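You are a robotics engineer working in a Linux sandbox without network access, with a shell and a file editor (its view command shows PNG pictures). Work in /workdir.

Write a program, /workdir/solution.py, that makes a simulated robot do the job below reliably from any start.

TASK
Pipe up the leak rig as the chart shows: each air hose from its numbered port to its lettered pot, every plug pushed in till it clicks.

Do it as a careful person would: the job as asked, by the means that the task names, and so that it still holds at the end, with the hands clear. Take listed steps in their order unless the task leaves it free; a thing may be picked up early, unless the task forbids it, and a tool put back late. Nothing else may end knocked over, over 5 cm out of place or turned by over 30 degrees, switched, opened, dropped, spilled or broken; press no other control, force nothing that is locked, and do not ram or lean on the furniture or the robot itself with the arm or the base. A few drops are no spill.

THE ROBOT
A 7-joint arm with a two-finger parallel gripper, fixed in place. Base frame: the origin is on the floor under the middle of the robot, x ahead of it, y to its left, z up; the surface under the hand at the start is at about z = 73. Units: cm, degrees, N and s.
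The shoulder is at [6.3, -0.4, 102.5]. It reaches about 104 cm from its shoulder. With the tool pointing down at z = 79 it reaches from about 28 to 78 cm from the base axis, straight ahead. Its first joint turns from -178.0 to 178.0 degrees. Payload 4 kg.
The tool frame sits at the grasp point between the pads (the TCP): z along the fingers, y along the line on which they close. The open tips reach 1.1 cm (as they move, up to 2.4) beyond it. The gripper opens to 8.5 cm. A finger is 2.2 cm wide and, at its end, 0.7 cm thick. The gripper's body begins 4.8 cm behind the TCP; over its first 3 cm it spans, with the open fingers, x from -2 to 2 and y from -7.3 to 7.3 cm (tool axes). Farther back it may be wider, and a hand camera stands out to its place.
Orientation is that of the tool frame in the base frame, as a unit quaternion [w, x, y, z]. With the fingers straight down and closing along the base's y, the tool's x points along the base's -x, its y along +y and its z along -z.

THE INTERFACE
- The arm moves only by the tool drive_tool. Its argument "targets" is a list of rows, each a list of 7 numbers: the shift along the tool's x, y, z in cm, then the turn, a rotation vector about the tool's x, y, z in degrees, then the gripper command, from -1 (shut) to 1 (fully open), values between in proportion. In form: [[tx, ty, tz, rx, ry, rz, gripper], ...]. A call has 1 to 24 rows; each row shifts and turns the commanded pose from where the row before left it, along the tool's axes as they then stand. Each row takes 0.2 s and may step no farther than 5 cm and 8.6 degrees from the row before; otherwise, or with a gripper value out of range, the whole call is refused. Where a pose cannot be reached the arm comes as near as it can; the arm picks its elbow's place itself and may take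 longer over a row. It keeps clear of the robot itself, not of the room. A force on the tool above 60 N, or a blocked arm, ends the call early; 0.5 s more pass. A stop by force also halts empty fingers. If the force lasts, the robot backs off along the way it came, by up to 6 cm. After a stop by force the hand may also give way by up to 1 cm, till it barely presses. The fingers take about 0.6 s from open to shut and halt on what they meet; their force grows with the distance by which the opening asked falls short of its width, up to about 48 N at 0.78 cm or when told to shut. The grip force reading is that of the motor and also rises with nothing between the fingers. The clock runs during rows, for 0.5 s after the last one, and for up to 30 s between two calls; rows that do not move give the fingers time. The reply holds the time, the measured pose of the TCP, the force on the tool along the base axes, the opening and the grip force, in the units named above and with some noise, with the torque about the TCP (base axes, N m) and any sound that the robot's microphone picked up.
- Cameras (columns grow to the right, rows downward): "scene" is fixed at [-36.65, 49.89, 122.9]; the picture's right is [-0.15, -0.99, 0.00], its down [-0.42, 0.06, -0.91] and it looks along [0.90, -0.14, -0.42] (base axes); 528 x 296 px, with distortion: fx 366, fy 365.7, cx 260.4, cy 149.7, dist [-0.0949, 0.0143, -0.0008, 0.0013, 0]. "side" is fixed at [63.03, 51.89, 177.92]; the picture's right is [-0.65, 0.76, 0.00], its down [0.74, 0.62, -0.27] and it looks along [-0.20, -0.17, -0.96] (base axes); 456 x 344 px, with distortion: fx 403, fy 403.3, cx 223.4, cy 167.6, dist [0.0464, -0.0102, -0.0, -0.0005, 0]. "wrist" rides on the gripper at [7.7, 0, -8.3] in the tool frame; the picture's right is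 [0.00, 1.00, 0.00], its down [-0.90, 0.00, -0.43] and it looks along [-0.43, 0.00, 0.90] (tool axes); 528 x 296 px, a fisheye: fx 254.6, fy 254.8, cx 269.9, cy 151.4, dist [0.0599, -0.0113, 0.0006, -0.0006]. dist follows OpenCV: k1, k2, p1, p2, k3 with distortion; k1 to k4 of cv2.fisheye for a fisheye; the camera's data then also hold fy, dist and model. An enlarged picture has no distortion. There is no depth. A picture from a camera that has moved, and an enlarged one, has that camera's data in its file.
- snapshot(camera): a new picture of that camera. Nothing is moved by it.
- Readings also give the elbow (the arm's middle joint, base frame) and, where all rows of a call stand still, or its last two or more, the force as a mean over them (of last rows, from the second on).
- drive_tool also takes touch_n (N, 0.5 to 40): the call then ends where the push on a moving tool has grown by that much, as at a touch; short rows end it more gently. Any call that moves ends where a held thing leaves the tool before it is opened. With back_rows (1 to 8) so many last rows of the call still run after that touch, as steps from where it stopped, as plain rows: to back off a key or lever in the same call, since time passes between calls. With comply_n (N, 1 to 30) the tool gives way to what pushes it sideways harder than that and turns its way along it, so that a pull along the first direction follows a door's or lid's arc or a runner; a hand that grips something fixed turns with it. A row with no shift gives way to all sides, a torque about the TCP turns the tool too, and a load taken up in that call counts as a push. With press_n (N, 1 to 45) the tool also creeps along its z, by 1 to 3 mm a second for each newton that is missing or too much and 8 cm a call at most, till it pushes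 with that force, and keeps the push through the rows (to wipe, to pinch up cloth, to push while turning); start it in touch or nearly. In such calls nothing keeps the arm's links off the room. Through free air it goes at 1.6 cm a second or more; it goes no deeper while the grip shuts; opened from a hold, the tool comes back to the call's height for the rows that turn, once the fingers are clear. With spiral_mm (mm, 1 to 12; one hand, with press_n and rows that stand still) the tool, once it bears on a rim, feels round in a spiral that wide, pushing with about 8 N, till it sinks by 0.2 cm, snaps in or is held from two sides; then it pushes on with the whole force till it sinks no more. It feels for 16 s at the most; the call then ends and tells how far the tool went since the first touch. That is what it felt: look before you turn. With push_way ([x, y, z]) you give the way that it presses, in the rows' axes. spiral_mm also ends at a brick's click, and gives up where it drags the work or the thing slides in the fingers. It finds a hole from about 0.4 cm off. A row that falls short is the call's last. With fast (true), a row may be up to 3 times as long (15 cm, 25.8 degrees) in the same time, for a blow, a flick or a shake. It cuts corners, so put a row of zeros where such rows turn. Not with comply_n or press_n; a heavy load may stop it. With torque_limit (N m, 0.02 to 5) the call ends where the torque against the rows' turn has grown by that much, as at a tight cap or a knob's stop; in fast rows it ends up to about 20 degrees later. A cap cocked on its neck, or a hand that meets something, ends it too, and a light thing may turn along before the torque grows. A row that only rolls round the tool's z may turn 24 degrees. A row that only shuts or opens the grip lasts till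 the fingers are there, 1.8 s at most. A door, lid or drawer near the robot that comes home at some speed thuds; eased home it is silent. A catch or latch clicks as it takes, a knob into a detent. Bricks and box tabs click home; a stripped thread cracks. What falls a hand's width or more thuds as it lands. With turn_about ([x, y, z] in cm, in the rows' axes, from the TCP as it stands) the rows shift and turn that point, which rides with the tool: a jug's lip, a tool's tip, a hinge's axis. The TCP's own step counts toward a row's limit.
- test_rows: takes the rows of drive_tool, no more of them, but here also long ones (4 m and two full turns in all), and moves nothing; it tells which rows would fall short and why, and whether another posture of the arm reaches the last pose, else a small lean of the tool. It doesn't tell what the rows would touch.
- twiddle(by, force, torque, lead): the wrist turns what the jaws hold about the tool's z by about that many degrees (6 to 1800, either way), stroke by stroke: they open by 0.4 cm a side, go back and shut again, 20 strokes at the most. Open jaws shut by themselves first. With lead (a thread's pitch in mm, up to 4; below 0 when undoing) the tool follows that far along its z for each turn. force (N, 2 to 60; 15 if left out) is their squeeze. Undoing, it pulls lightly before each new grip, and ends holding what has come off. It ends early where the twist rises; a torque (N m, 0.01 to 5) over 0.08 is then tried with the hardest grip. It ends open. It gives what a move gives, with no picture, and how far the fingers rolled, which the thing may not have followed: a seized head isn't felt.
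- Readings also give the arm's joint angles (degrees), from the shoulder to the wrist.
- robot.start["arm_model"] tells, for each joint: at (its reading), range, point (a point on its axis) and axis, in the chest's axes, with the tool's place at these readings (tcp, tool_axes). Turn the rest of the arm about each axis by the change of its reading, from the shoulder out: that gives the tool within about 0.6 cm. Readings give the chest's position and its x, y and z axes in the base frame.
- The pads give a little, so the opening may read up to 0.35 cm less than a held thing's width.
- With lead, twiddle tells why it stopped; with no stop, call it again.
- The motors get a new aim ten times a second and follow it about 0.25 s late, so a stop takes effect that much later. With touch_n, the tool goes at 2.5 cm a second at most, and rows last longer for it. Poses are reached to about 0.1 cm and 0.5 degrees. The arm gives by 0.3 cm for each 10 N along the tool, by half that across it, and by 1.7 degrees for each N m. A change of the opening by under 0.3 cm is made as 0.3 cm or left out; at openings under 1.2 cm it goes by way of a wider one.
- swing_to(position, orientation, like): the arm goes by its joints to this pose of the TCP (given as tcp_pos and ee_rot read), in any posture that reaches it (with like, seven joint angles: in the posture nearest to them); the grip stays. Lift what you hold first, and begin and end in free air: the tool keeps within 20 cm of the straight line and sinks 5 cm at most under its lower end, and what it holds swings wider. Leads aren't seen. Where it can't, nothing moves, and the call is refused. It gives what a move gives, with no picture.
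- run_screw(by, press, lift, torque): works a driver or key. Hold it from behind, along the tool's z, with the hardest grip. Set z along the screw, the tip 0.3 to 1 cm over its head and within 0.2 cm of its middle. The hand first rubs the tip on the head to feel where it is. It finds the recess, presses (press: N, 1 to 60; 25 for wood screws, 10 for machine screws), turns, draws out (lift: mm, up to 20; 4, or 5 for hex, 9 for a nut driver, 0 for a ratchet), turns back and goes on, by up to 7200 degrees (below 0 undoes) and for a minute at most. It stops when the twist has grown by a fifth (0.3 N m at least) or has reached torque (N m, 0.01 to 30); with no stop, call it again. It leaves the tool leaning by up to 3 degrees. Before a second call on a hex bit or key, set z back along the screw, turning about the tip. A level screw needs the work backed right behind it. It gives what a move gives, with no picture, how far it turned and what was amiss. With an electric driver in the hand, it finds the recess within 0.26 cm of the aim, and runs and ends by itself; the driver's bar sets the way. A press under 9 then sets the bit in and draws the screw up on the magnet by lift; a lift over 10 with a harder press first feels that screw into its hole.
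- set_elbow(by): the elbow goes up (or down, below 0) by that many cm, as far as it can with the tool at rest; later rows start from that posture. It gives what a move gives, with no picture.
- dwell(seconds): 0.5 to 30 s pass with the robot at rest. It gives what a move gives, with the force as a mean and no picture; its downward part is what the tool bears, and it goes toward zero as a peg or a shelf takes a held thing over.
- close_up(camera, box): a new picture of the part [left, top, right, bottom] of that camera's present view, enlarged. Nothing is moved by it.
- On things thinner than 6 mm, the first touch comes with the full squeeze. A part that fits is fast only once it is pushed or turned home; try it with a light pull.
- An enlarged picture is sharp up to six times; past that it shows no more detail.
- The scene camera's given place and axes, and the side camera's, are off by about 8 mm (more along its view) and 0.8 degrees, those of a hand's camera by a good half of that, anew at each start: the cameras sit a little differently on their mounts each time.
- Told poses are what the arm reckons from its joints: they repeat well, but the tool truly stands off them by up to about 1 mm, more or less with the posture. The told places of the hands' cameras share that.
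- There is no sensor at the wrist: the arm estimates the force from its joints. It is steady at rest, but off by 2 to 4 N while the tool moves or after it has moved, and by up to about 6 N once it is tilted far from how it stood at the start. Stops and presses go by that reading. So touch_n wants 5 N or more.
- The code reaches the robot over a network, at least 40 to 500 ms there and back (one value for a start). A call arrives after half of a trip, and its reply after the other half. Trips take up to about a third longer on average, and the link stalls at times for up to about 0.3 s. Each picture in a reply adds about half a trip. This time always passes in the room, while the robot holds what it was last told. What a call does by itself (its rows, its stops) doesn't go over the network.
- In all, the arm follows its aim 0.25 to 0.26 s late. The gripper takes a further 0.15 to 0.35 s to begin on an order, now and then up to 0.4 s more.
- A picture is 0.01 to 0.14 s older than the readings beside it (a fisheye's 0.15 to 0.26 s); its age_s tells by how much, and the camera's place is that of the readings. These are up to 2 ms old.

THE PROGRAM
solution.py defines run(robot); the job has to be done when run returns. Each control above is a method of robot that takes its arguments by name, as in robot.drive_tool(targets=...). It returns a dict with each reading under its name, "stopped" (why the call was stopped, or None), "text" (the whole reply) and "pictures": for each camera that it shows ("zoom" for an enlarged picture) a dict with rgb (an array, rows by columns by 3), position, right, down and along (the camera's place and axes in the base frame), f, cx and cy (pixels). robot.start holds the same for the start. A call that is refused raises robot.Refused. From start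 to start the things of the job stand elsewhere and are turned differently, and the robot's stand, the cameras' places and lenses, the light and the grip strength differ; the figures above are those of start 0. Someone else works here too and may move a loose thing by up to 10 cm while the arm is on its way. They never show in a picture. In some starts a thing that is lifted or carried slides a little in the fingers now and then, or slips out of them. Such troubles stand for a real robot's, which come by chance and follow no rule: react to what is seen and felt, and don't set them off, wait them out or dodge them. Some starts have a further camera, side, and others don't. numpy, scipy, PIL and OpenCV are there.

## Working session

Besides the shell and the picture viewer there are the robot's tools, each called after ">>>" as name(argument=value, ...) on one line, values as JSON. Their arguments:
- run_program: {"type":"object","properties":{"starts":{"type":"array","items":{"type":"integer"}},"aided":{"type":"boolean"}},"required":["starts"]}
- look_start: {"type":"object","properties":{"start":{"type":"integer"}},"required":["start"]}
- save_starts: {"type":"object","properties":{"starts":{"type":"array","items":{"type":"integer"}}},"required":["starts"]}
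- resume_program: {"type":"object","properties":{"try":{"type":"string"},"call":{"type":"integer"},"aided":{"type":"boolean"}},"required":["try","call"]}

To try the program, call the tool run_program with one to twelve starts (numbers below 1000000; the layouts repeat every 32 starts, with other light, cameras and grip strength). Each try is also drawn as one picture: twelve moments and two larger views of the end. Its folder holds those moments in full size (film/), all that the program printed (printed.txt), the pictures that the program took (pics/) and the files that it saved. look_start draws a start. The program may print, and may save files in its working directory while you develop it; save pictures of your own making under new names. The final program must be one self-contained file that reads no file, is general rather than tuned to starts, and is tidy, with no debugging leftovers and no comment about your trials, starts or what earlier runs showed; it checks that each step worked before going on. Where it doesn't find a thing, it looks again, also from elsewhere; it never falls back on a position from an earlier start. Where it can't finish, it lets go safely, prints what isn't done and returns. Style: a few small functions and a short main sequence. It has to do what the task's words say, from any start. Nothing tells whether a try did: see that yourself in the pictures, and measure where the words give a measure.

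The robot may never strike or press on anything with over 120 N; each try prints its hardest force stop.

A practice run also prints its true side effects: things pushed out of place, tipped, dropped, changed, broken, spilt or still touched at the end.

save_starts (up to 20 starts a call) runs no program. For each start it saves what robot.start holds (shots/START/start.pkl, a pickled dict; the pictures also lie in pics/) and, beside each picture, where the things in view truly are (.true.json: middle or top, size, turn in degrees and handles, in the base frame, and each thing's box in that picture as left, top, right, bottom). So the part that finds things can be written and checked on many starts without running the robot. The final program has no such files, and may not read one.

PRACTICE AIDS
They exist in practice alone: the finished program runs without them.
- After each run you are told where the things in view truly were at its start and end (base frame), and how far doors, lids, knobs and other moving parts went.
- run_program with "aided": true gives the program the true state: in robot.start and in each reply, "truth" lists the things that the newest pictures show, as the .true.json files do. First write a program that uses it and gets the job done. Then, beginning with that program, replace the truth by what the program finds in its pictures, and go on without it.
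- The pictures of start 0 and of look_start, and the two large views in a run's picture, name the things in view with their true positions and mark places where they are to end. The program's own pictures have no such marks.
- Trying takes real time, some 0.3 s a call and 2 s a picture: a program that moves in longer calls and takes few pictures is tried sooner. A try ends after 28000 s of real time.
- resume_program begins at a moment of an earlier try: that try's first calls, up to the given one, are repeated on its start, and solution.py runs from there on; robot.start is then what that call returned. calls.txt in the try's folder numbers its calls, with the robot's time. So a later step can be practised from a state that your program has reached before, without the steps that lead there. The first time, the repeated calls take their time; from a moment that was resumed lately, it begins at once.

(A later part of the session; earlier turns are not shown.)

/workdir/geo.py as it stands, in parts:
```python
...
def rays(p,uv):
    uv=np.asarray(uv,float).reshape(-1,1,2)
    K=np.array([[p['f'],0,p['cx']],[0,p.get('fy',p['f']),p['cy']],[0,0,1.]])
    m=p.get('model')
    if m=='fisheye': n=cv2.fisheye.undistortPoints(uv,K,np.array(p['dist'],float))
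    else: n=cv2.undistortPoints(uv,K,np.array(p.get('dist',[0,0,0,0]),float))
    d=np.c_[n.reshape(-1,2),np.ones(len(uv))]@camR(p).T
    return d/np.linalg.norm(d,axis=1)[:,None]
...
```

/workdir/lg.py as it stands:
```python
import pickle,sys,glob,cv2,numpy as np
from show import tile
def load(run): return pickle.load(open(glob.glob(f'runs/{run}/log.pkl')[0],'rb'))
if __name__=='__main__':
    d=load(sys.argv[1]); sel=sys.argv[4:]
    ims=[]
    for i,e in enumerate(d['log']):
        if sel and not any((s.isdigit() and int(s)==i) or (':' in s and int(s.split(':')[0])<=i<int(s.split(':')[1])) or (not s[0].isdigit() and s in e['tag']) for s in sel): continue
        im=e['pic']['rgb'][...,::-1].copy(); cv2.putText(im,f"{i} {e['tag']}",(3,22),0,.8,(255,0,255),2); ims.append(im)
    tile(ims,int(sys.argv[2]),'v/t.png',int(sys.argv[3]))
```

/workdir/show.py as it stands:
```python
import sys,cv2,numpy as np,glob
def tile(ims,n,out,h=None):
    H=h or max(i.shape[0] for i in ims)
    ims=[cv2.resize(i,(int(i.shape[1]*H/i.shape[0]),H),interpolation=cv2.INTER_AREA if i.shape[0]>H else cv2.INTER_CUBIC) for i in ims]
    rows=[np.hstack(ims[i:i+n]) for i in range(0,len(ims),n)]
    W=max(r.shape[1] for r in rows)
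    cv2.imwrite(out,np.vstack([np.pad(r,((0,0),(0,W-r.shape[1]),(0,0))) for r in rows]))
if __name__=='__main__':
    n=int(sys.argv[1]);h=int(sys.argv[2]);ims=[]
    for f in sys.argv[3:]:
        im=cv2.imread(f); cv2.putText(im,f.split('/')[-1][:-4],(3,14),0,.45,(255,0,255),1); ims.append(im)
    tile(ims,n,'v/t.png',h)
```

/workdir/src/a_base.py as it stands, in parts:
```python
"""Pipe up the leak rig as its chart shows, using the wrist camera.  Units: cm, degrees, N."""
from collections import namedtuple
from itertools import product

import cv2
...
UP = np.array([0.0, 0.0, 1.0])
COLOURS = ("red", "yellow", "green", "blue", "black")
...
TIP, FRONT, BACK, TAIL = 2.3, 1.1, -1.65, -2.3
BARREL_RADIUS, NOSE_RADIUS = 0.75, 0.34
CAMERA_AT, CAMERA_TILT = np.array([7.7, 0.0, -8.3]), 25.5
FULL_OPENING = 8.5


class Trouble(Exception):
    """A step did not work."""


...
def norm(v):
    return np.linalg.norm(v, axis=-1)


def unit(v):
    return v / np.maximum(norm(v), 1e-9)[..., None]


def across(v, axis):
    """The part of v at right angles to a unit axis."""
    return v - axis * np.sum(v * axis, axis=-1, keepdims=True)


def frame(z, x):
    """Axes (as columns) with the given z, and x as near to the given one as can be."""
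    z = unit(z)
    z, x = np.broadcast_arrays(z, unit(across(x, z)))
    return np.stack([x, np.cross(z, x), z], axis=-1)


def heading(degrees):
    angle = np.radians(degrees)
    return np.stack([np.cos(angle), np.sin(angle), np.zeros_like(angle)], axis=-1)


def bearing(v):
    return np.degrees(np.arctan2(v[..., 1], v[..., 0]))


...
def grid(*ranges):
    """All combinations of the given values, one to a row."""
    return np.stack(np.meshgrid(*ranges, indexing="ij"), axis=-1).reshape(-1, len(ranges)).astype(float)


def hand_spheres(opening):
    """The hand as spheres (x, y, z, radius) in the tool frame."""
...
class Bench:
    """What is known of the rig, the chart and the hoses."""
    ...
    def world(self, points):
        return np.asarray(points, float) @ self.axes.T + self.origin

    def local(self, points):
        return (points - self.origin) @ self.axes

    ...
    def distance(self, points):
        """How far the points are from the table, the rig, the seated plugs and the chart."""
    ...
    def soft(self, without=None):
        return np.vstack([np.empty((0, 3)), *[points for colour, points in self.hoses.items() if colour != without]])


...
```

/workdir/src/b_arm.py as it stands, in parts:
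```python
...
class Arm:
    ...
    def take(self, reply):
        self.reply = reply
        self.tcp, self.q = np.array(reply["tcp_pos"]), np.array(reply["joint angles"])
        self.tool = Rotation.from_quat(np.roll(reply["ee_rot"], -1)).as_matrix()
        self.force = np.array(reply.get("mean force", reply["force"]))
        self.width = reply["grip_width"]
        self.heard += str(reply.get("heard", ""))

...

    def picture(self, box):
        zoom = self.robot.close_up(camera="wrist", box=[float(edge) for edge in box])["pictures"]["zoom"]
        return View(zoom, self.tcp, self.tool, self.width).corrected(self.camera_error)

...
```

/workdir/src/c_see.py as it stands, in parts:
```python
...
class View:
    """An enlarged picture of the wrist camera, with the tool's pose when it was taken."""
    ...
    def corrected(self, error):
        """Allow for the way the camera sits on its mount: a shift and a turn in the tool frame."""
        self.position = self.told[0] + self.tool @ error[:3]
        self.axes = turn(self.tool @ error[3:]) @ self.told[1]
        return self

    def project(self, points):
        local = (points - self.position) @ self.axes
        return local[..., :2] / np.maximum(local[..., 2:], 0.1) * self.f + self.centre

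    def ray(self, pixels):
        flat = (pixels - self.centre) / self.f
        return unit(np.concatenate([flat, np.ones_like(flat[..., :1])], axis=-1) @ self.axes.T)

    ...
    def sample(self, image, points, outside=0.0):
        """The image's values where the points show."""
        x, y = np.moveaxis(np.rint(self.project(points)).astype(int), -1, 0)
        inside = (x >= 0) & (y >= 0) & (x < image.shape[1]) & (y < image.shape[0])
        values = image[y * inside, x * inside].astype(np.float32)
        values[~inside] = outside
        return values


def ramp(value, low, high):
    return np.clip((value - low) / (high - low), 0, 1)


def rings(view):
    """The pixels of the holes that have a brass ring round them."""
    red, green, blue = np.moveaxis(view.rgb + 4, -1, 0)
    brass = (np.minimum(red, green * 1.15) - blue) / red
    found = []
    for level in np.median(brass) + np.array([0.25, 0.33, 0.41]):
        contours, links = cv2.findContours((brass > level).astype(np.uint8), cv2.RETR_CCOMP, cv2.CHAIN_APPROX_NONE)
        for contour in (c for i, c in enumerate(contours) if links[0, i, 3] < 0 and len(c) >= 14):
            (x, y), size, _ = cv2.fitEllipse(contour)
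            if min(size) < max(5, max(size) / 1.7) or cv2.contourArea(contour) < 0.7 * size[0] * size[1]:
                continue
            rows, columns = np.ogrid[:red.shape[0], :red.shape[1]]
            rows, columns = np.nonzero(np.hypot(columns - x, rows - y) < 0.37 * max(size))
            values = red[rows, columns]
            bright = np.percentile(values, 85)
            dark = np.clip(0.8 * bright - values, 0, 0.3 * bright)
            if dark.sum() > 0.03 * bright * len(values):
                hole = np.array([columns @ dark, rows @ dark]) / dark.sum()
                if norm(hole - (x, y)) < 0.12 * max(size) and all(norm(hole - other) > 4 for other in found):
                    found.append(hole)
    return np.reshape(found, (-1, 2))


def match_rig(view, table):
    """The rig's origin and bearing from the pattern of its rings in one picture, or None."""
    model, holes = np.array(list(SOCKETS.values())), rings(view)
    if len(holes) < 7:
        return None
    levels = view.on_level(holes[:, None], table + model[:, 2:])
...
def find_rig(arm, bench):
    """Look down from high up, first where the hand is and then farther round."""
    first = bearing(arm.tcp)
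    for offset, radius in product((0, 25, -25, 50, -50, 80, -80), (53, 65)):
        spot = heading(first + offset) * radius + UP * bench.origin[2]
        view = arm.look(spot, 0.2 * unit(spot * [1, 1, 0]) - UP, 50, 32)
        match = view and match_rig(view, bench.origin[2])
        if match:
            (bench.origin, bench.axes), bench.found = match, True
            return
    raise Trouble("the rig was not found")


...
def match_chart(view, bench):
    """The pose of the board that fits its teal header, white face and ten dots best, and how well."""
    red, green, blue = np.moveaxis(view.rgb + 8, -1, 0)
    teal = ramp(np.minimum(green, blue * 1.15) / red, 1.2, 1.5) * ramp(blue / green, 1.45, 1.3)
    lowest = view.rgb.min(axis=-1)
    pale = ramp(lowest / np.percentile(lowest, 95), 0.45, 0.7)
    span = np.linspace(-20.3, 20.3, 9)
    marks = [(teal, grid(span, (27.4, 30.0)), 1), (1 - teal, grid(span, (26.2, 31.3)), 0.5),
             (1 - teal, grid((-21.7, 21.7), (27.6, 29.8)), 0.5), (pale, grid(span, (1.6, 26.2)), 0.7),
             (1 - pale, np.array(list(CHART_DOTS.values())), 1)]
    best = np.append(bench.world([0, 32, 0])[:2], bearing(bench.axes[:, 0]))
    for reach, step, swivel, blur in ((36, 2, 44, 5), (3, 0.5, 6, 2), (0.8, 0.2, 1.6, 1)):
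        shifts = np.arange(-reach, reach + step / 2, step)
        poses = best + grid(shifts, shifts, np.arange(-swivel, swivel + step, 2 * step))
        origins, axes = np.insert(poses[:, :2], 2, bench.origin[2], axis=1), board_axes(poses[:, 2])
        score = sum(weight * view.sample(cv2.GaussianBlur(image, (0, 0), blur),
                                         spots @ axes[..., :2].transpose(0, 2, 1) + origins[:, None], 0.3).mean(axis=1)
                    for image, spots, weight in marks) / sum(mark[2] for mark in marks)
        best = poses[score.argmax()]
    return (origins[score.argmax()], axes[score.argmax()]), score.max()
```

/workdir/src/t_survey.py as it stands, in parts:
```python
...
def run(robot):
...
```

```bash
cd /workdir && python3 - <<'E'
import re
s=open('src/a_base.py').read()
s=s.replace("from collections import namedtuple\n","from collections import namedtuple\nfrom functools import cached_property\n")
s=s.replace('''class Trouble(Exception):''','''Plug = namedtuple("Plug", "colour centre axis quality")


class Trouble(Exception):''').replace("FULL_OPENING = 8.5\n\n\nPlug","FULL_OPENING = 8.5\n\nPlug")
open('src/a_base.py','w').write(s)
s=open('src/b_arm.py').read()
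s=s.replace('''    def picture(self, box):
''','''    def picture(self, box):
        self.take(self.robot.dwell(seconds=0.7))
''')
open('src/b_arm.py','w').write(s)
s=open('src/c_see.py').read()
s=s.replace('''        values[~inside] = outside
        return values

''','''        values[~inside] = outside
        return values

    @cached_property
    def balanced(self):
        """The picture relative to its paler half, which takes out brightness and colour cast."""
        pixels = self.rgb[::4, ::4].reshape(-1, 3)
        lowest = pixels.min(axis=1)
        return cv2.GaussianBlur(self.rgb, (0, 0), 0.6) / np.median(pixels[lowest >= np.percentile(lowest, 60)], axis=0)

    @cached_property
    def paint(self):
        """For each hose colour, for brass and for teal: how far each pixel has it, from 0 to 1."""
        red, green, blue = np.moveaxis(self.balanced + 0.04, -1, 0)
        brass = ramp(red / blue, 1.2, 1.6) * ramp(green / blue, 1.15, 1.4) * ramp(red / green, 0.9, 1.05)
        most, least = self.balanced.max(axis=-1), self.balanced.min(axis=-1)
        return {"red": ramp(red / green, 1.35, 1.85) * ramp(green / blue, 1.7, 1.4),
                "yellow": brass, "brass": brass,
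                "green": ramp(green / red, 1.1, 1.45) * ramp(green / blue, 1.08, 1.35),
                "blue": ramp(blue / red, 1.25, 1.75) * ramp(blue / green, 1.15, 1.35),
                "black": ramp(most, 0.68, 0.45) * ramp(most - least, 0.17, 0.1),
                "teal": ramp(green / red, 1.25, 1.5) * ramp(blue / green, 1.35, 1.25) * ramp(blue / green, 0.9, 1.0)}

    @cached_property
    def clear(self):
        """1 where the fingers don't hide the scene."""
        mask, spheres = np.ones(self.rgb.shape[:2], np.uint8), hand_spheres(self.opening)
        for side in (-1, 1):
            finger = spheres[(spheres[:, 1] * side > 0) & (spheres[:, 2] > -3)]
            corners = (finger[:, None, :3] + grid(*[(-1, 1)] * 3) * finger[:, None, 3:]).reshape(-1, 3)
            corners[:, 2] = np.minimum(corners[:, 2], 2.5 - 1.1 * (self.opening / FULL_OPENING) ** 3)
            pixels = self.project(corners @ self.tool.T + self.tcp).clip(-3000, 3000)
            cv2.fillConvexPoly(mask, cv2.convexHull(pixels.astype(np.int32)), 0)
        return mask

''')
s=s.replace('''    red, green, blue = np.moveaxis(view.rgb + 8, -1, 0)
    teal = ramp(np.minimum(green, blue * 1.15) / red, 1.2, 1.5) * ramp(blue / green, 1.45, 1.3)
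    lowest = view.rgb.min(axis=-1)
    pale = ramp(lowest / np.percentile(lowest, 95), 0.45, 0.7)
''','''    teal, pale = view.paint["teal"], ramp(view.balanced.min(axis=-1), 0.5, 0.75)
''')
s=s.replace('''        score = sum(weight * view.sample(cv2.GaussianBlur(image, (0, 0), blur),
                                         spots''','''        score = sum(weight * view.sample(cv2.GaussianBlur(np.where(view.clear, image, 0.6), (0, 0), blur),
                                         spots''').replace("origins[:, None], 0.3)","origins[:, None], 0.6)")
s=s.replace("for offset, radius in product((0, 25, -25, 50, -50, 80, -80), (53, 65)):","for radius, offset in product((58, 45, 70), (0, 28, -28, 56, -56, 84, -84)):")
s+='''

def silhouette(origin, rays, centre, axis, blur):
    """How far each ray meets a plug's colour and its brass; centre and axis may hold several poses."""
    offset, axis = (centre - origin)[..., None, :], axis[..., None, :]
    cosine = np.sum(rays * axis, axis=-1)
    sine = np.sqrt(np.clip(1 - cosine ** 2, 1e-3, 1))
    aside = np.abs(np.sum(rays * np.cross(axis, offset), axis=-1)) / sine
    along = (cosine * np.sum(rays * offset, axis=-1) - np.sum(axis * offset, axis=-1)) / sine

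    def part(start, end, radius):
        rim = np.sqrt(np.clip(radius ** 2 - aside ** 2, 0, None)) * np.abs(cosine)
        inside = np.minimum(radius - aside, rim + np.minimum(end * sine - along, along - start * sine))
        return ramp(inside, -blur, blur)
    barrel, away = part(BACK, FRONT, BARREL_RADIUS), cosine > 0
    nose = np.maximum(part(FRONT, TIP - 0.15, NOSE_RADIUS), part(FRONT, TIP, 0.2)) * (1 - barrel * away)
    hose = part(TAIL - 1.4, TAIL, 0.22)
    tail = part(TAIL, BACK, 0.36) * (1 - np.where(away, hose, barrel))
    brass = np.maximum(nose, tail)
    return np.maximum(barrel, hose) * (1 - brass), brass


class Patch:
    """The pixels round a plug in one view."""

    def __init__(self, view, colour, centre, spacing):
        steps = np.arange(-4, 4, spacing)
        points = centre + grid(steps, steps) @ view.axes[:, :2].T
        points = points[(view.sample(view.clear, points) > 0) & (norm(points - centre) < 4)]
        self.origin, self.rays, self.area = view.position, view.ray(np.rint(view.project(points))), spacing ** 2
        blur = spacing * view.scale(centre) / 2
        self.seen = [view.sample(cv2.GaussianBlur(view.paint[name], (0, 0), blur), points) for name in (colour, "brass")]
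        self.blur, self.like_brass = spacing * 1.1, colour == "yellow"

    def expected(self, centre, axis):
        colour, brass = silhouette(self.origin, self.rays, centre, axis, self.blur)
        return (colour + brass,) * 2 if self.like_brass else (colour, brass)

    def errors(self, centre, axis):
        return np.concatenate([(expected - seen) * weight for expected, seen, weight
                               in zip(self.expected(centre, axis), self.seen, (1.0, 1.5))], axis=-1)

    def agreement(self, centre, axis):
        """Areas seen and expected: of the colour, of the brass, and of a bare margin round the plug."""
        colour, brass = silhouette(self.origin, self.rays, centre, axis, 0.02)
        margin = (sum(silhouette(self.origin, self.rays, centre, axis, 0.5)) > 0) & (colour + brass == 0)
        return np.array([[colour @ self.seen[0], brass @ self.seen[1], margin @ (1 - self.seen[0])],
                         [colour.sum(), brass.sum(), margin.sum()]]) * self.area


def quality(patches, centre, axis):
    """From 0 to 1: how well a plug at this pose shows in the patches."""
    seen, expected = sum(patch.agreement(centre, axis) for patch in patches)
    return np.prod(np.minimum(seen / (expected + 0.05) / [0.9, 0.75, 0.75], 1))


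def fit_plug(views, plug, stiffness=0.1, spacings=(0.16, 0.07)):
    """Move a plug's pose till its outline fits the views; the stiffness holds it to where it was."""
    sideways = frame(plug.axis, np.cross(plug.axis, [0.36, 0.48, 0.8]))[:, :2]
    x = np.zeros(5)

    def pose(x):
        return plug.centre + x[:3], unit(plug.axis + sideways @ x[3:] / 2)
    for spacing in spacings:
        patches = [Patch(view, plug.colour, pose(x)[0], spacing) for view in views]
        x = least_squares(lambda x: np.concatenate([*[p.errors(*pose(x)) * spacing for p in patches], x * stiffness]),
                          x, max_nfev=15, ftol=1e-4).x
    return Plug(plug.colour, *pose(x), quality(patches, *pose(x)))


def plug_at(views, colour, middle):
    """The plug whose barrel has its middle about here."""
    axes = np.vstack([heading(np.arange(0, 360, 12 / np.cos(tilt))) * np.cos(tilt) + UP * np.sin(tilt)
                      for tilt in np.radians([-84, -66, -48, -30, -14, 0, 20, 45])])
    centres = middle - axes * (FRONT + BACK) / 2
    cost = sum(np.sum(Patch(view, colour, middle, 0.25).errors(centres, axes) ** 2, axis=1) for view in views)
    best = fit_plug(views, Plug(colour, centres[cost.argmin()], axes[cost.argmin()], 0), spacings=(0.16,))
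    if best.quality < 0.15:
        return best
    turned = best._replace(centre=best.centre + best.axis * (FRONT + BACK), axis=-best.axis)
    return max(fit_plug(views, best), fit_plug(views, turned), key=lambda plug: plug.quality)


def carve(views, colour, voxels):
    """For each voxel: how far the views agree on a thick thing of that colour there, and on any thing."""
    thick, near = [], []
    for view, scale, visible in ((v, v.scale(voxels), v.sample(v.clear, voxels) > 0) for v in views):
        mask = ((view.paint[colour] > 0.5) & (view.clear > 0)).astype(np.uint8)
        size = int(3.6 * np.median(scale)) | 1
        mask -= cv2.morphologyEx(mask, cv2.MORPH_OPEN, np.ones((size, size), np.uint8))
        filled = cv2.morphologyEx(mask, cv2.MORPH_CLOSE, np.ones((3, 3), np.uint8))
        inside = cv2.distanceTransform(filled, cv2.DIST_L2, 5) - cv2.distanceTransform(1 - filled, cv2.DIST_L2, 5)
        depth = view.sample(inside, voxels) / scale
        thick.append(np.where(visible, ramp(depth, 0.3, 0.6), 0.4))
        near.append(np.where(visible, np.where(depth > -0.15, 1, -9), 0))
    return np.mean(thick, axis=0) * (np.sort(thick, axis=0)[-2] > 0.5), np.sum(near, axis=0) >= min(3, len(views))


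def read_scene(views, bench, spot, field, colours):
    """The loose plugs of these colours round the spot; the bench learns where the hoses run."""
    steps = np.arange(-field, field, 0.4)
    voxels = grid(steps, steps, np.arange(0.3, 22 if bench.seated else 9, 0.4))
    voxels = voxels[norm(voxels[:, :2]) < field] + [*spot[:2], bench.origin[2]]
    voxels = voxels[sum(view.sample(view.clear, voxels) for view in views) >= 2]
    voxels = voxels[bench.distance(voxels) > 0.15]
    plugs = []
    for colour in COLOURS:
        thick, near = carve(views, colour, voxels)
        known = bench.hoses.get(colour, np.empty((0, 3)))
        unseen = sum(view.sample(view.clear, known) for view in views) < min(3, len(views))
        bench.hoses[colour] = np.vstack([known[unseen | (norm((known - spot)[:, :2]) > field)], voxels[near]])
        cores, weights = voxels[thick > 0.5], thick[thick > 0.5] ** 4
        for _ in range(8 if colour in colours else 0):
            if not len(cores):
                break
            middle = cores[np.argmax([weights[group].sum() for group in cKDTree(cores).query_ball_point(cores, 1.0)])]
            plug = plug_at(views, colour, middle)
            taken = norm(cores - middle) < 1.1
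            if plug.quality > 0.45 and all(norm(plug.centre - other.centre) > 1.2 for other in plugs):
                plugs.append(plug)
                taken |= (norm(across(cores - plug.centre, plug.axis)) < 1.0) & (norm(cores - plug.centre) < 2.6)
            cores, weights = cores[~taken], weights[~taken]
    return sorted(plugs, key=lambda plug: -plug.quality)
'''
open('src/c_see.py','w').write(s)
E
cat src/a_base.py src/b_arm.py src/c_see.py > lib.py
cat > dev.py <<'E'
from lib import *
from lg import load
from show import tile
import glob,sys,time
np.set_printoptions(precision=2,suppress=True,linewidth=170)
def bench_of(d):
    b=Bench(73.); b.origin,b.axes,b.chart,b.found=d['origin'],d['axes'],d['chart'],True; return b
def view_of(d,e): return View(e['pic'],e['tcp'],e['tool'],e['width']).corrected(d['err'])
def draw(v,plugs,b=None):
    im=np.ascontiguousarray(v.rgb[...,::-1].astype(np.uint8))
    if b is not None:
        for x,y in v.project(b.soft()).astype(int):
            if 0<=x<im.shape[1] and 0<=y<im.shape[0]: im[y,x]=(255,0,255)
    Y,X=np.mgrid[:im.shape[0],:im.shape[1]]; R=v.ray(np.stack([X,Y],-1).reshape(-1,2).astype(float))
    for p in plugs:
        for m,c in zip(silhouette(v.position,R,p.centre,p.axis,.01),((255,255,0),(255,255,255))):
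            cv2.drawContours(im,cv2.findContours((m>.5).reshape(X.shape).astype(np.uint8),cv2.RETR_LIST,cv2.CHAIN_APPROX_NONE)[0],-1,c,1)
    cv2.drawContours(im,cv2.findContours(1-v.clear,cv2.RETR_LIST,cv2.CHAIN_APPROX_NONE)[0],-1,(0,255,0),1)
    return im
E
cat > chk_plug.py <<'E'
from dev import *
ims=[]
for f in sorted(glob.glob('runs/01[56]_*')):
    d=load(f[5:]); L=d['log']; b=bench_of(d); print(f,end=' ')
    for tag in ('chart','chart2'):
        c,s=match_chart(view_of(d,[e for e in L if e['tag']==tag][0]),b); print(b.local(c[0])[:2],round(bearing(c[1][:,0]),1),round(s,2),end=' ')
    print()
    for side in (-1,1):
        E=[e for e in L if e['tag']==f'side{side}']; V=[view_of(d,e) for e in E]
        T=np.unique([t['centre'] for e in E for t in e['truth'] if t['name']=='hose plug'],axis=0)
        t0=time.time(); P=read_scene(V,b,b.world([side*28,8,0]),21,COLOURS)
        print('  %.1fs'%(time.time()-t0),len(b.soft()),*[f"{p.colour[:3]} q{p.quality:.2f} e{norm(T-p.centre-[0,0,-.05]).min():.2f} z{p.axis[2]:.2f} u{p.axis@b.axes[:,0]*-side:.1f};" for p in P])
        ims.append(draw(V[1],P,b))
tile(ims[:8],4,'v/t.png')
E
python3 chk_plug.py
```

```text
runs/015_start9 [-9.8  24.55] -52.5 0.89 [-14.46  25.85] -52.5 0.99 
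  13.0s 2441 red q1.00 e0.17 z-0.02 u0.9; red q1.00 e0.17 z0.01 u0.9; gre q1.00 e0.15 z-0.01 u0.8; bla q1.00 e0.10 z-0.00 u1.0; bla q1.00 e0.15 z-0.01 u1.0; gre q1.00 e0.15 z-0.01 u0.8;
  10.2s 3846 yel q1.00 e0.15 z0.02 u0.9; yel q1.00 e0.10 z0.01 u0.9; blu q0.99 e0.10 z-0.01 u1.0; blu q0.98 e0.10 z-0.01 u1.0;
runs/016_start127 [-45.45  36.  ] -81.5 0.7 [-12.5   22.73] -42.5 1.0 
  12.2s 1504 red q1.00 e0.20 z-0.02 u1.0; bla q1.00 e0.09 z0.02 u1.0; red q0.99 e0.05 z0.01 u1.0; bla q0.99 e0.06 z0.02 u1.0; gre q0.99 e0.08 z0.01 u1.0; gre q0.97 e0.10 z0.00 u1.0;
  9.7s 2955 yel q1.00 e0.08 z-0.00 u1.0; yel q1.00 e0.13 z-0.01 u1.0; blu q0.95 e0.16 z-0.02 u1.0; blu q0.93 e0.13 z-0.01 u1.0; yel q0.54 e15.68 z-0.73 u0.6;
runs/016_start14 [-13.66  28.31] -60.8 0.99 [-13.73  28.52] -60.6 0.96 
  14.4s 1974 gre q0.99 e0.04 z-0.01 u1.0; gre q0.99 e0.09 z-0.02 u1.0; red q0.99 e0.09 z0.00 u1.0; red q0.99 e0.06 z0.00 u1.0; bla q0.98 e0.12 z0.02 u1.0; bla q0.98 e0.10 z0.02 u1.0; yel q0.64 e12.86 z-0.75 u0.5;
  9.9s 3555 blu q0.88 e0.07 z-0.01 u0.8; blu q0.86 e0.04 z-0.02 u0.9; yel q0.73 e1.91 z0.58 u-0.7; yel q0.65 e0.85 z0.01 u0.7;
runs/016_start18 [-42.56  34.06] -82.5 0.7 [-12.19  26.55] -36.1 0.98 
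  13.1s 1824 red q1.00 e0.25 z-0.03 u1.0; red q1.00 e0.25 z-0.03 u1.0; bla q1.00 e0.17 z-0.02 u1.0; bla q0.99 e0.18 z-0.03 u1.0; gre q0.99 e0.23 z-0.02 u1.0; gre q0.97 e0.18 z-0.03 u1.0; yel q0.64 e12.99 z0.73 u-0.6;
  9.6s 3219 yel q1.00 e0.31 z-0.01 u1.0; yel q1.00 e0.24 z-0.01 u1.0; blu q0.71 e0.18 z-0.06 u1.0; blu q0.69 e0.14 z-0.05 u1.0;
runs/016_start3 [-10.06  20.14] -45.9 1.0 [-10.49  20.28] -46.3 1.0 
  10.2s 2188 red q1.00 e0.18 z-0.02 u0.9; red q1.00 e0.16 z-0.02 u0.9; gre q1.00 e0.10 z0.07 u1.0; gre q1.00 e0.14 z-0.03 u0.8; bla q1.00 e0.07 z0.01 u1.0; bla q1.00 e0.04 z-0.01 u1.0;
  9.9s 3632 yel q1.00 e0.10 z-0.00 u1.0; yel q1.00 e0.13 z-0.00 u1.0; blu q0.94 e0.05 z-0.02 u1.0; blu q0.92 e0.06 z-0.02 u1.0;
runs/016_start42 [-46.38  35.32] -85.9 0.68 [22.18 61.59] -88.1 0.72 
  13.6s 1970 red q1.00 e0.14 z-0.02 u1.0; gre q1.00 e0.14 z-0.04 u0.8; gre q1.00 e0.12 z-0.00 u0.9; bla q1.00 e0.12 z-0.00 u0.9; bla q1.00 e0.16 z0.01 u0.9; red q1.00 e0.10 z-0.02 u1.0;
  9.5s 3475 yel q1.00 e0.15 z0.00 u0.9; yel q1.00 e0.10 z0.01 u0.9; blu q0.97 e0.14 z-0.02 u1.0; blu q0.96 e0.12 z-0.02 u1.0;
runs/016_start5 [-45.54  35.65] -84.8 0.7 [-7.56 28.25] -34.4 0.96 
  12.2s 2220 red q1.00 e0.13 z-0.02 u0.9; red q1.00 e0.19 z-0.02 u0.9; bla q1.00 e0.16 z-0.01 u1.0; bla q1.00 e0.21 z-0.03 u1.0; gre q0.98 e0.19 z-0.02 u1.0; gre q0.97 e0.22 z-0.02 u1.0;
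  9.4s 3829 yel q1.00 e0.15 z0.01 u1.0; yel q1.00 e0.10 z0.00 u1.0; blu q0.96 e0.15 z-0.02 u1.0; blu q0.93 e0.19 z-0.02 u1.0;
runs/016_start53 [-11.75  22.83] -43.9 0.98 [-12.04  22.83] -43.9 0.95 
  13.5s 1859 red q1.00 e0.16 z-0.03 u1.0; red q1.00 e0.18 z-0.06 u0.9; bla q1.00 e0.14 z-0.03 u1.0; bla q1.00 e0.13 z-0.02 u1.0; gre q0.98 e0.16 z-0.01 u1.0; gre q0.98 e0.19 z-0.01 u1.0;
  8.2s 3145 yel q1.00 e0.13 z0.01 u0.8; yel q1.00 e0.14 z0.01 u0.8; blu q0.80 e0.12 z-0.02 u1.0; blu q0.78 e0.13 z-0.02 u1.0;
runs/016_start90 [-5.98 23.09] -41.9 0.95 [-6.32 24.02] -41.5 0.95 
  12.1s 1759 red q1.00 e0.25 z-0.02 u1.0; bla q1.00 e0.10 z-0.00 u1.0; bla q1.00 e0.06 z-0.04 u0.9; gre q0.99 e0.21 z-0.00 u1.0; gre q0.99 e0.18 z-0.00 u1.0;
  11.5s 3469 yel q1.00 e0.24 z-0.01 u1.0; yel q1.00 e0.23 z-0.01 u1.0; blu q0.97 e0.14 z-0.03 u1.0; blu q0.93 e0.15 z-0.02 u1.0;
```

View /workdir/v/t.png

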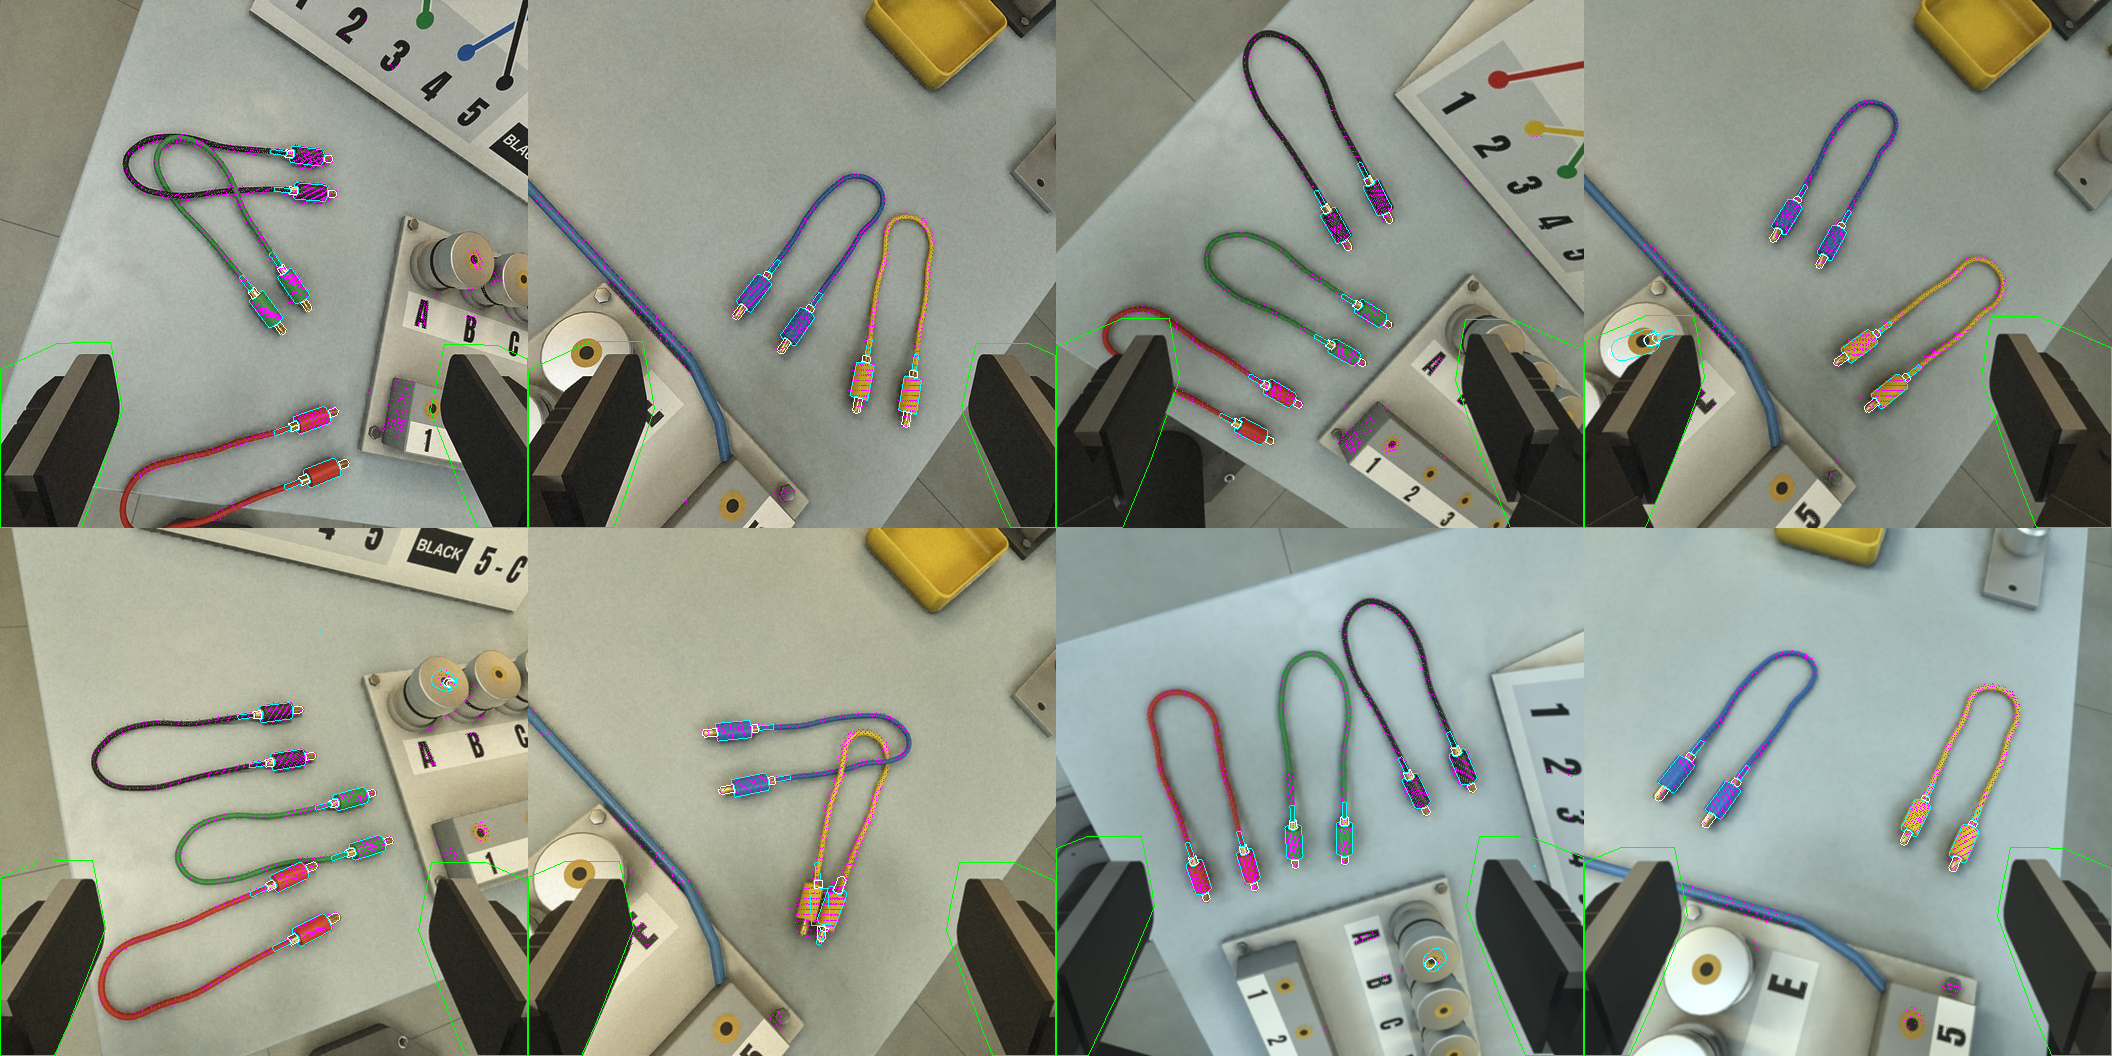

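```bash
cd /workdir && python3 - <<'E'
s=open('src/c_see.py').read()
s=s.replace("np.where(view.clear, image, 0.6)","np.where(view.clear, image, 0.5)").replace("origins[:, None], 0.6)","origins[:, None], 0.3)")
i=s.index("def carve(")
s=s[:i]+'''def depths(view, colour, pixels_per_cm):
    """For each pixel: how far it lies inside (above 0) or outside the slim things of that colour."""
    mask = ((view.paint[colour] > 0.5) & (view.clear > 0)).astype(np.uint8)
    size = int(3.8 * pixels_per_cm) | 1
    mask -= cv2.morphologyEx(mask, cv2.MORPH_OPEN, np.ones((size, size), np.uint8))
    mask = cv2.morphologyEx(mask, cv2.MORPH_CLOSE, np.ones((3, 3), np.uint8))
    return cv2.distanceTransform(mask, cv2.DIST_L2, 5) - cv2.distanceTransform(1 - mask, cv2.DIST_L2, 5)


def plugs_among(views, bench, colour, cores):
    """The plugs that explain the points at which the views show something thick."""
    fits = []
    while len(cores) and len(fits) < 12:
        middle = cores[cKDTree(cores).query_ball_point(cores, 0.9, return_length=True).argmax()]
        plug = plug_at(views, colour, middle)
        room = bench.distance(plug.centre + np.outer([BACK, FRONT, TIP], plug.axis)) - [0.4, 0.4, -0.3]
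        fits.append(plug._replace(quality=plug.quality * (room.min() > 0)))
        taken = norm(cores - middle) < 0.8
        if fits[-1].quality > 0.8:
            taken |= (norm(across(cores - plug.centre, plug.axis)) < 1.0) & (norm(cores - plug.centre) < 2.6)
        cores = cores[~taken]
    plugs = []
    for plug in sorted(fits, key=lambda fit: -fit.quality):
        if plug.quality > 0.4 and all(norm(plug.centre - other.centre) > 1.3 for other in plugs):
            plugs.append(plug)
    return plugs[:2]


def read_scene(views, bench, spot, field, wanted):
    """The loose plugs of the wanted colours round the spot; the bench learns where all hoses run."""
    steps = np.arange(-field, field, 0.4)
    voxels = grid(steps, steps, np.arange(0.3, 22 if bench.seated else 9, 0.4))
    voxels = voxels[norm(voxels[:, :2]) < field] + [*spot[:2], bench.origin[2]]
    visible = np.array([view.sample(view.clear, voxels) > 0 for view in views])
    voxels, visible = voxels[visible.sum(axis=0) >= 2], visible[:, visible.sum(axis=0) >= 2]
    depth = np.array([view.sample(np.dstack([depths(view, colour, view.scale(spot)) for colour in COLOURS]), voxels).T
                      / view.scale(voxels) for view in views])
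    plugs = []
    for colour, inside in zip(COLOURS, depth.transpose(1, 0, 2)):
        near = voxels[np.all(visible & (inside > -0.15), axis=0)]
        known = bench.hoses.get(colour, np.empty((0, 3)))
        unseen = ~np.all([view.sample(view.clear, known) for view in views], axis=0)
        bench.hoses[colour] = np.vstack([known[unseen | (norm((known - spot)[:, :2]) > field)],
                                         near[bench.distance(near) > 0.15]])
        if colour in wanted:
            thick = np.where(visible, ramp(inside, 0.25, 0.55), 0.4)
            cores = voxels[(thick.mean(axis=0) > 0.6) & (np.sort(thick, axis=0)[-2] > 0.6)]
            plugs += plugs_among(views, bench, colour, cores[bench.distance(cores) > 0.4])
    return plugs
'''
s=s.replace('''    return np.prod(np.minimum(seen / (expected + 0.05) / [0.9, 0.75, 0.75], 1))''','''    return np.prod(ramp(seen / (expected + 0.05), np.array([0.45, 0.1, 0.1]), np.array([0.93, 0.7, 0.85])))''')
s=s.replace('''        points = centre + grid(steps, steps) @ view.axes[:, :2].T
''','''        points = centre + grid(steps, steps) @ view.axes[:, :2].T
        if axis is not None:
            points = points[norm(across(across(points - centre, view.axes[:, 2]), unit(across(axis, view.axes[:, 2])))) < 1.5]
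''').replace("def __init__(self, view, colour, centre, spacing):","def __init__(self, view, colour, spacing, centre, axis=None):").replace("Patch(view, plug.colour, pose(x)[0], spacing)","Patch(view, plug.colour, spacing, *pose(x))").replace("Patch(view, colour, middle, 0.25)","Patch(view, colour, 0.3, middle)")
s=s.replace('''    offset, axis = (centre - origin)[..., None, :], axis[..., None, :]
    cosine = np.sum(rays * axis, axis=-1)
''','''    offset, cosine = centre - origin, axis @ rays.T
''').replace("np.abs(np.sum(rays * np.cross(axis, offset), axis=-1)) / sine","np.abs(np.cross(axis, offset) @ rays.T) / sine").replace("(cosine * np.sum(rays * offset, axis=-1) - np.sum(axis * offset, axis=-1)) / sine","(cosine * (offset @ rays.T) - np.sum(axis * offset, axis=-1, keepdims=True)) / sine")
s=s.replace('''    turned = best._replace(centre=best.centre + best.axis * (FRONT + BACK), axis=-best.axis)
    return max(fit_plug(views, best), fit_plug(views, turned), key=lambda plug: plug.quality)
''','''    return fit_plug(views, best)
''').replace("if best.quality < 0.15:\n        return best\n    return fit_plug(views, best)","return fit_plug(views, best) if best.quality > 0.1 else best")
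open('src/c_see.py','w').write(s)
E
cat src/a_base.py src/b_arm.py src/c_see.py > lib.py; sed -i 's/ z{p.axis\[2\]:.2f} u/ z{p.centre[2]-73.75:.2f} u/' chk_plug.py; OMP_NUM_THREADS=1 python3 chk_plug.py
```

```text
runs/015_start9 [-9.8  24.55] -52.5 0.89 [-14.46  25.85] -52.5 0.99 
  3.5s 2441 red q0.97 e0.16 z0.08 u0.9; red q0.94 e0.20 z0.13 u0.9; gre q0.96 e0.15 z0.07 u0.8; gre q0.94 e0.15 z0.08 u0.8; bla q0.90 e0.15 z0.09 u1.0; bla q0.87 e0.10 z0.07 u1.0;
  1.8s 3846 yel q1.00 e0.15 z0.02 u0.9; yel q1.00 e0.10 z0.02 u0.9; blu q0.92 e0.10 z0.05 u1.0; blu q0.90 e0.10 z0.04 u1.0;
runs/016_start127 [-11.86  22.52] -41.9 0.89 [-12.5   22.73] -42.5 0.99 
  2.0s 1504 red q0.97 e0.20 z-0.12 u1.0; red q0.92 e0.05 z-0.00 u1.0; gre q0.91 e0.08 z0.02 u1.0; gre q0.89 e0.10 z-0.01 u1.0; bla q0.93 e0.10 z-0.03 u1.0; bla q0.92 e0.06 z-0.04 u1.0;
  2.0s 2955 yel q1.00 e0.08 z0.06 u1.0; yel q1.00 e0.13 z0.07 u1.0; blu q0.88 e0.15 z-0.01 u1.0; blu q0.87 e0.13 z0.03 u1.0;
runs/016_start14 [-13.66  28.31] -60.8 0.99 [-14.01  28.52] -60.2 0.94 
  2.3s 1974 red q0.92 e0.09 z-0.03 u1.0; red q0.92 e0.05 z-0.05 u1.0; gre q0.92 e0.09 z-0.02 u1.0; gre q0.92 e0.04 z-0.02 u1.0; bla q0.88 e0.11 z-0.10 u1.0; bla q0.88 e0.10 z-0.09 u1.0;
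  3.3s 3555 yel q0.88 e0.03 z0.02 u0.9; yel q0.86 e0.07 z0.04 u0.9; blu q0.76 e0.07 z0.02 u0.8; blu q0.73 e0.04 z0.01 u0.9;
runs/016_start18 [-11.77  26.4 ] -35.5 0.92 [-12.19  26.55] -36.1 0.97 
  2.8s 1824 red q0.95 e0.25 z0.02 u1.0; red q0.94 e0.25 z0.02 u1.0; gre q0.91 e0.23 z0.02 u1.0; gre q0.88 e0.18 z0.01 u1.0; bla q0.96 e0.16 z-0.05 u1.0; bla q0.92 e0.18 z-0.06 u1.0;
  2.6s 3219 yel q1.00 e0.31 z-0.04 u1.0; yel q1.00 e0.24 z-0.02 u1.0; blu q0.62 e0.18 z-0.10 u1.0; blu q0.61 e0.15 z-0.11 u1.0;
runs/016_start3 [-10.06  20.14] -45.9 1.0 [-10.49  20.28] -46.3 1.0 
  2.4s 2188 red q0.98 e0.18 z0.07 u0.9; red q0.97 e0.16 z0.05 u0.9; gre q0.96 e0.10 z0.19 u1.0; gre q0.94 e0.14 z0.07 u0.8; bla q0.98 e0.04 z0.02 u1.0; bla q0.89 e0.07 z0.02 u1.0;
  1.5s 3632 yel q1.00 e0.10 z0.03 u1.0; yel q1.00 e0.13 z0.02 u1.0; blu q0.89 e0.05 z0.04 u1.0; blu q0.88 e0.06 z0.02 u1.0;
runs/016_start42 [-12.39  23.32] -51.3 0.89 [-17.34  24.32] -51.3 0.91 
  2.6s 1970 red q0.96 e0.13 z0.04 u1.0; red q0.93 e0.10 z0.01 u1.0; gre q0.95 e0.12 z0.07 u0.9; gre q0.94 e0.14 z0.09 u0.8; bla q0.97 e0.16 z0.02 u0.9; bla q0.95 e0.12 z0.03 u0.9;
  2.0s 3475 yel q1.00 e0.15 z0.05 u0.9; yel q1.00 e0.11 z0.00 u0.9; blu q0.88 e0.14 z0.08 u1.0; blu q0.87 e0.12 z0.07 u1.0;
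runs/016_start5 [-6.93 27.9 ] -34.0 0.93 [-7.56 28.25] -34.4 0.94 
  2.4s 2220 red q0.97 e0.19 z0.06 u0.9; red q0.96 e0.13 z0.06 u0.9; gre q0.91 e0.19 z0.06 u1.0; gre q0.88 e0.22 z0.06 u1.0; bla q0.94 e0.21 z0.04 u1.0; bla q0.91 e0.15 z0.04 u1.0;
  2.0s 3829 yel q1.00 e0.15 z0.02 u1.0; yel q1.00 e0.10 z0.02 u1.0; blu q0.86 e0.15 z0.00 u1.0; blu q0.86 e0.19 z-0.01 u1.0;
runs/016_start53 [-11.75  22.83] -43.9 0.98 [-12.04  22.83] -43.9 0.91 
  2.3s 1859 red q0.94 e0.16 z0.03 u1.0; red q0.94 e0.18 z0.07 u0.9; gre q0.91 e0.16 z0.04 u1.0; gre q0.90 e0.19 z0.05 u1.0; bla q0.95 e0.14 z0.01 u1.0; bla q0.94 e0.13 z-0.00 u1.0;
  2.1s 3145 yel q1.00 e0.13 z0.01 u0.8; yel q1.00 e0.14 z0.03 u0.8; blu q0.73 e0.12 z0.02 u1.0; blu q0.71 e0.13 z0.01 u1.0;
runs/016_start90 [-5.98 23.09] -41.9 0.94 [-6.32 24.02] -41.5 0.93 
  2.2s 1759 red q0.96 e0.25 z0.07 u1.0; gre q0.93 e0.21 z0.09 u1.0; gre q0.92 e0.18 z0.10 u1.0; bla q0.95 e0.06 z0.08 u0.9; bla q0.95 e0.10 z0.06 u1.0;
  2.7s 3469 yel q1.00 e0.24 z0.13 u1.0; yel q1.00 e0.24 z0.13 u1.0; blu q0.91 e0.15 z0.14 u1.0; blu q0.90 e0.14 z0.13 u1.0;
```

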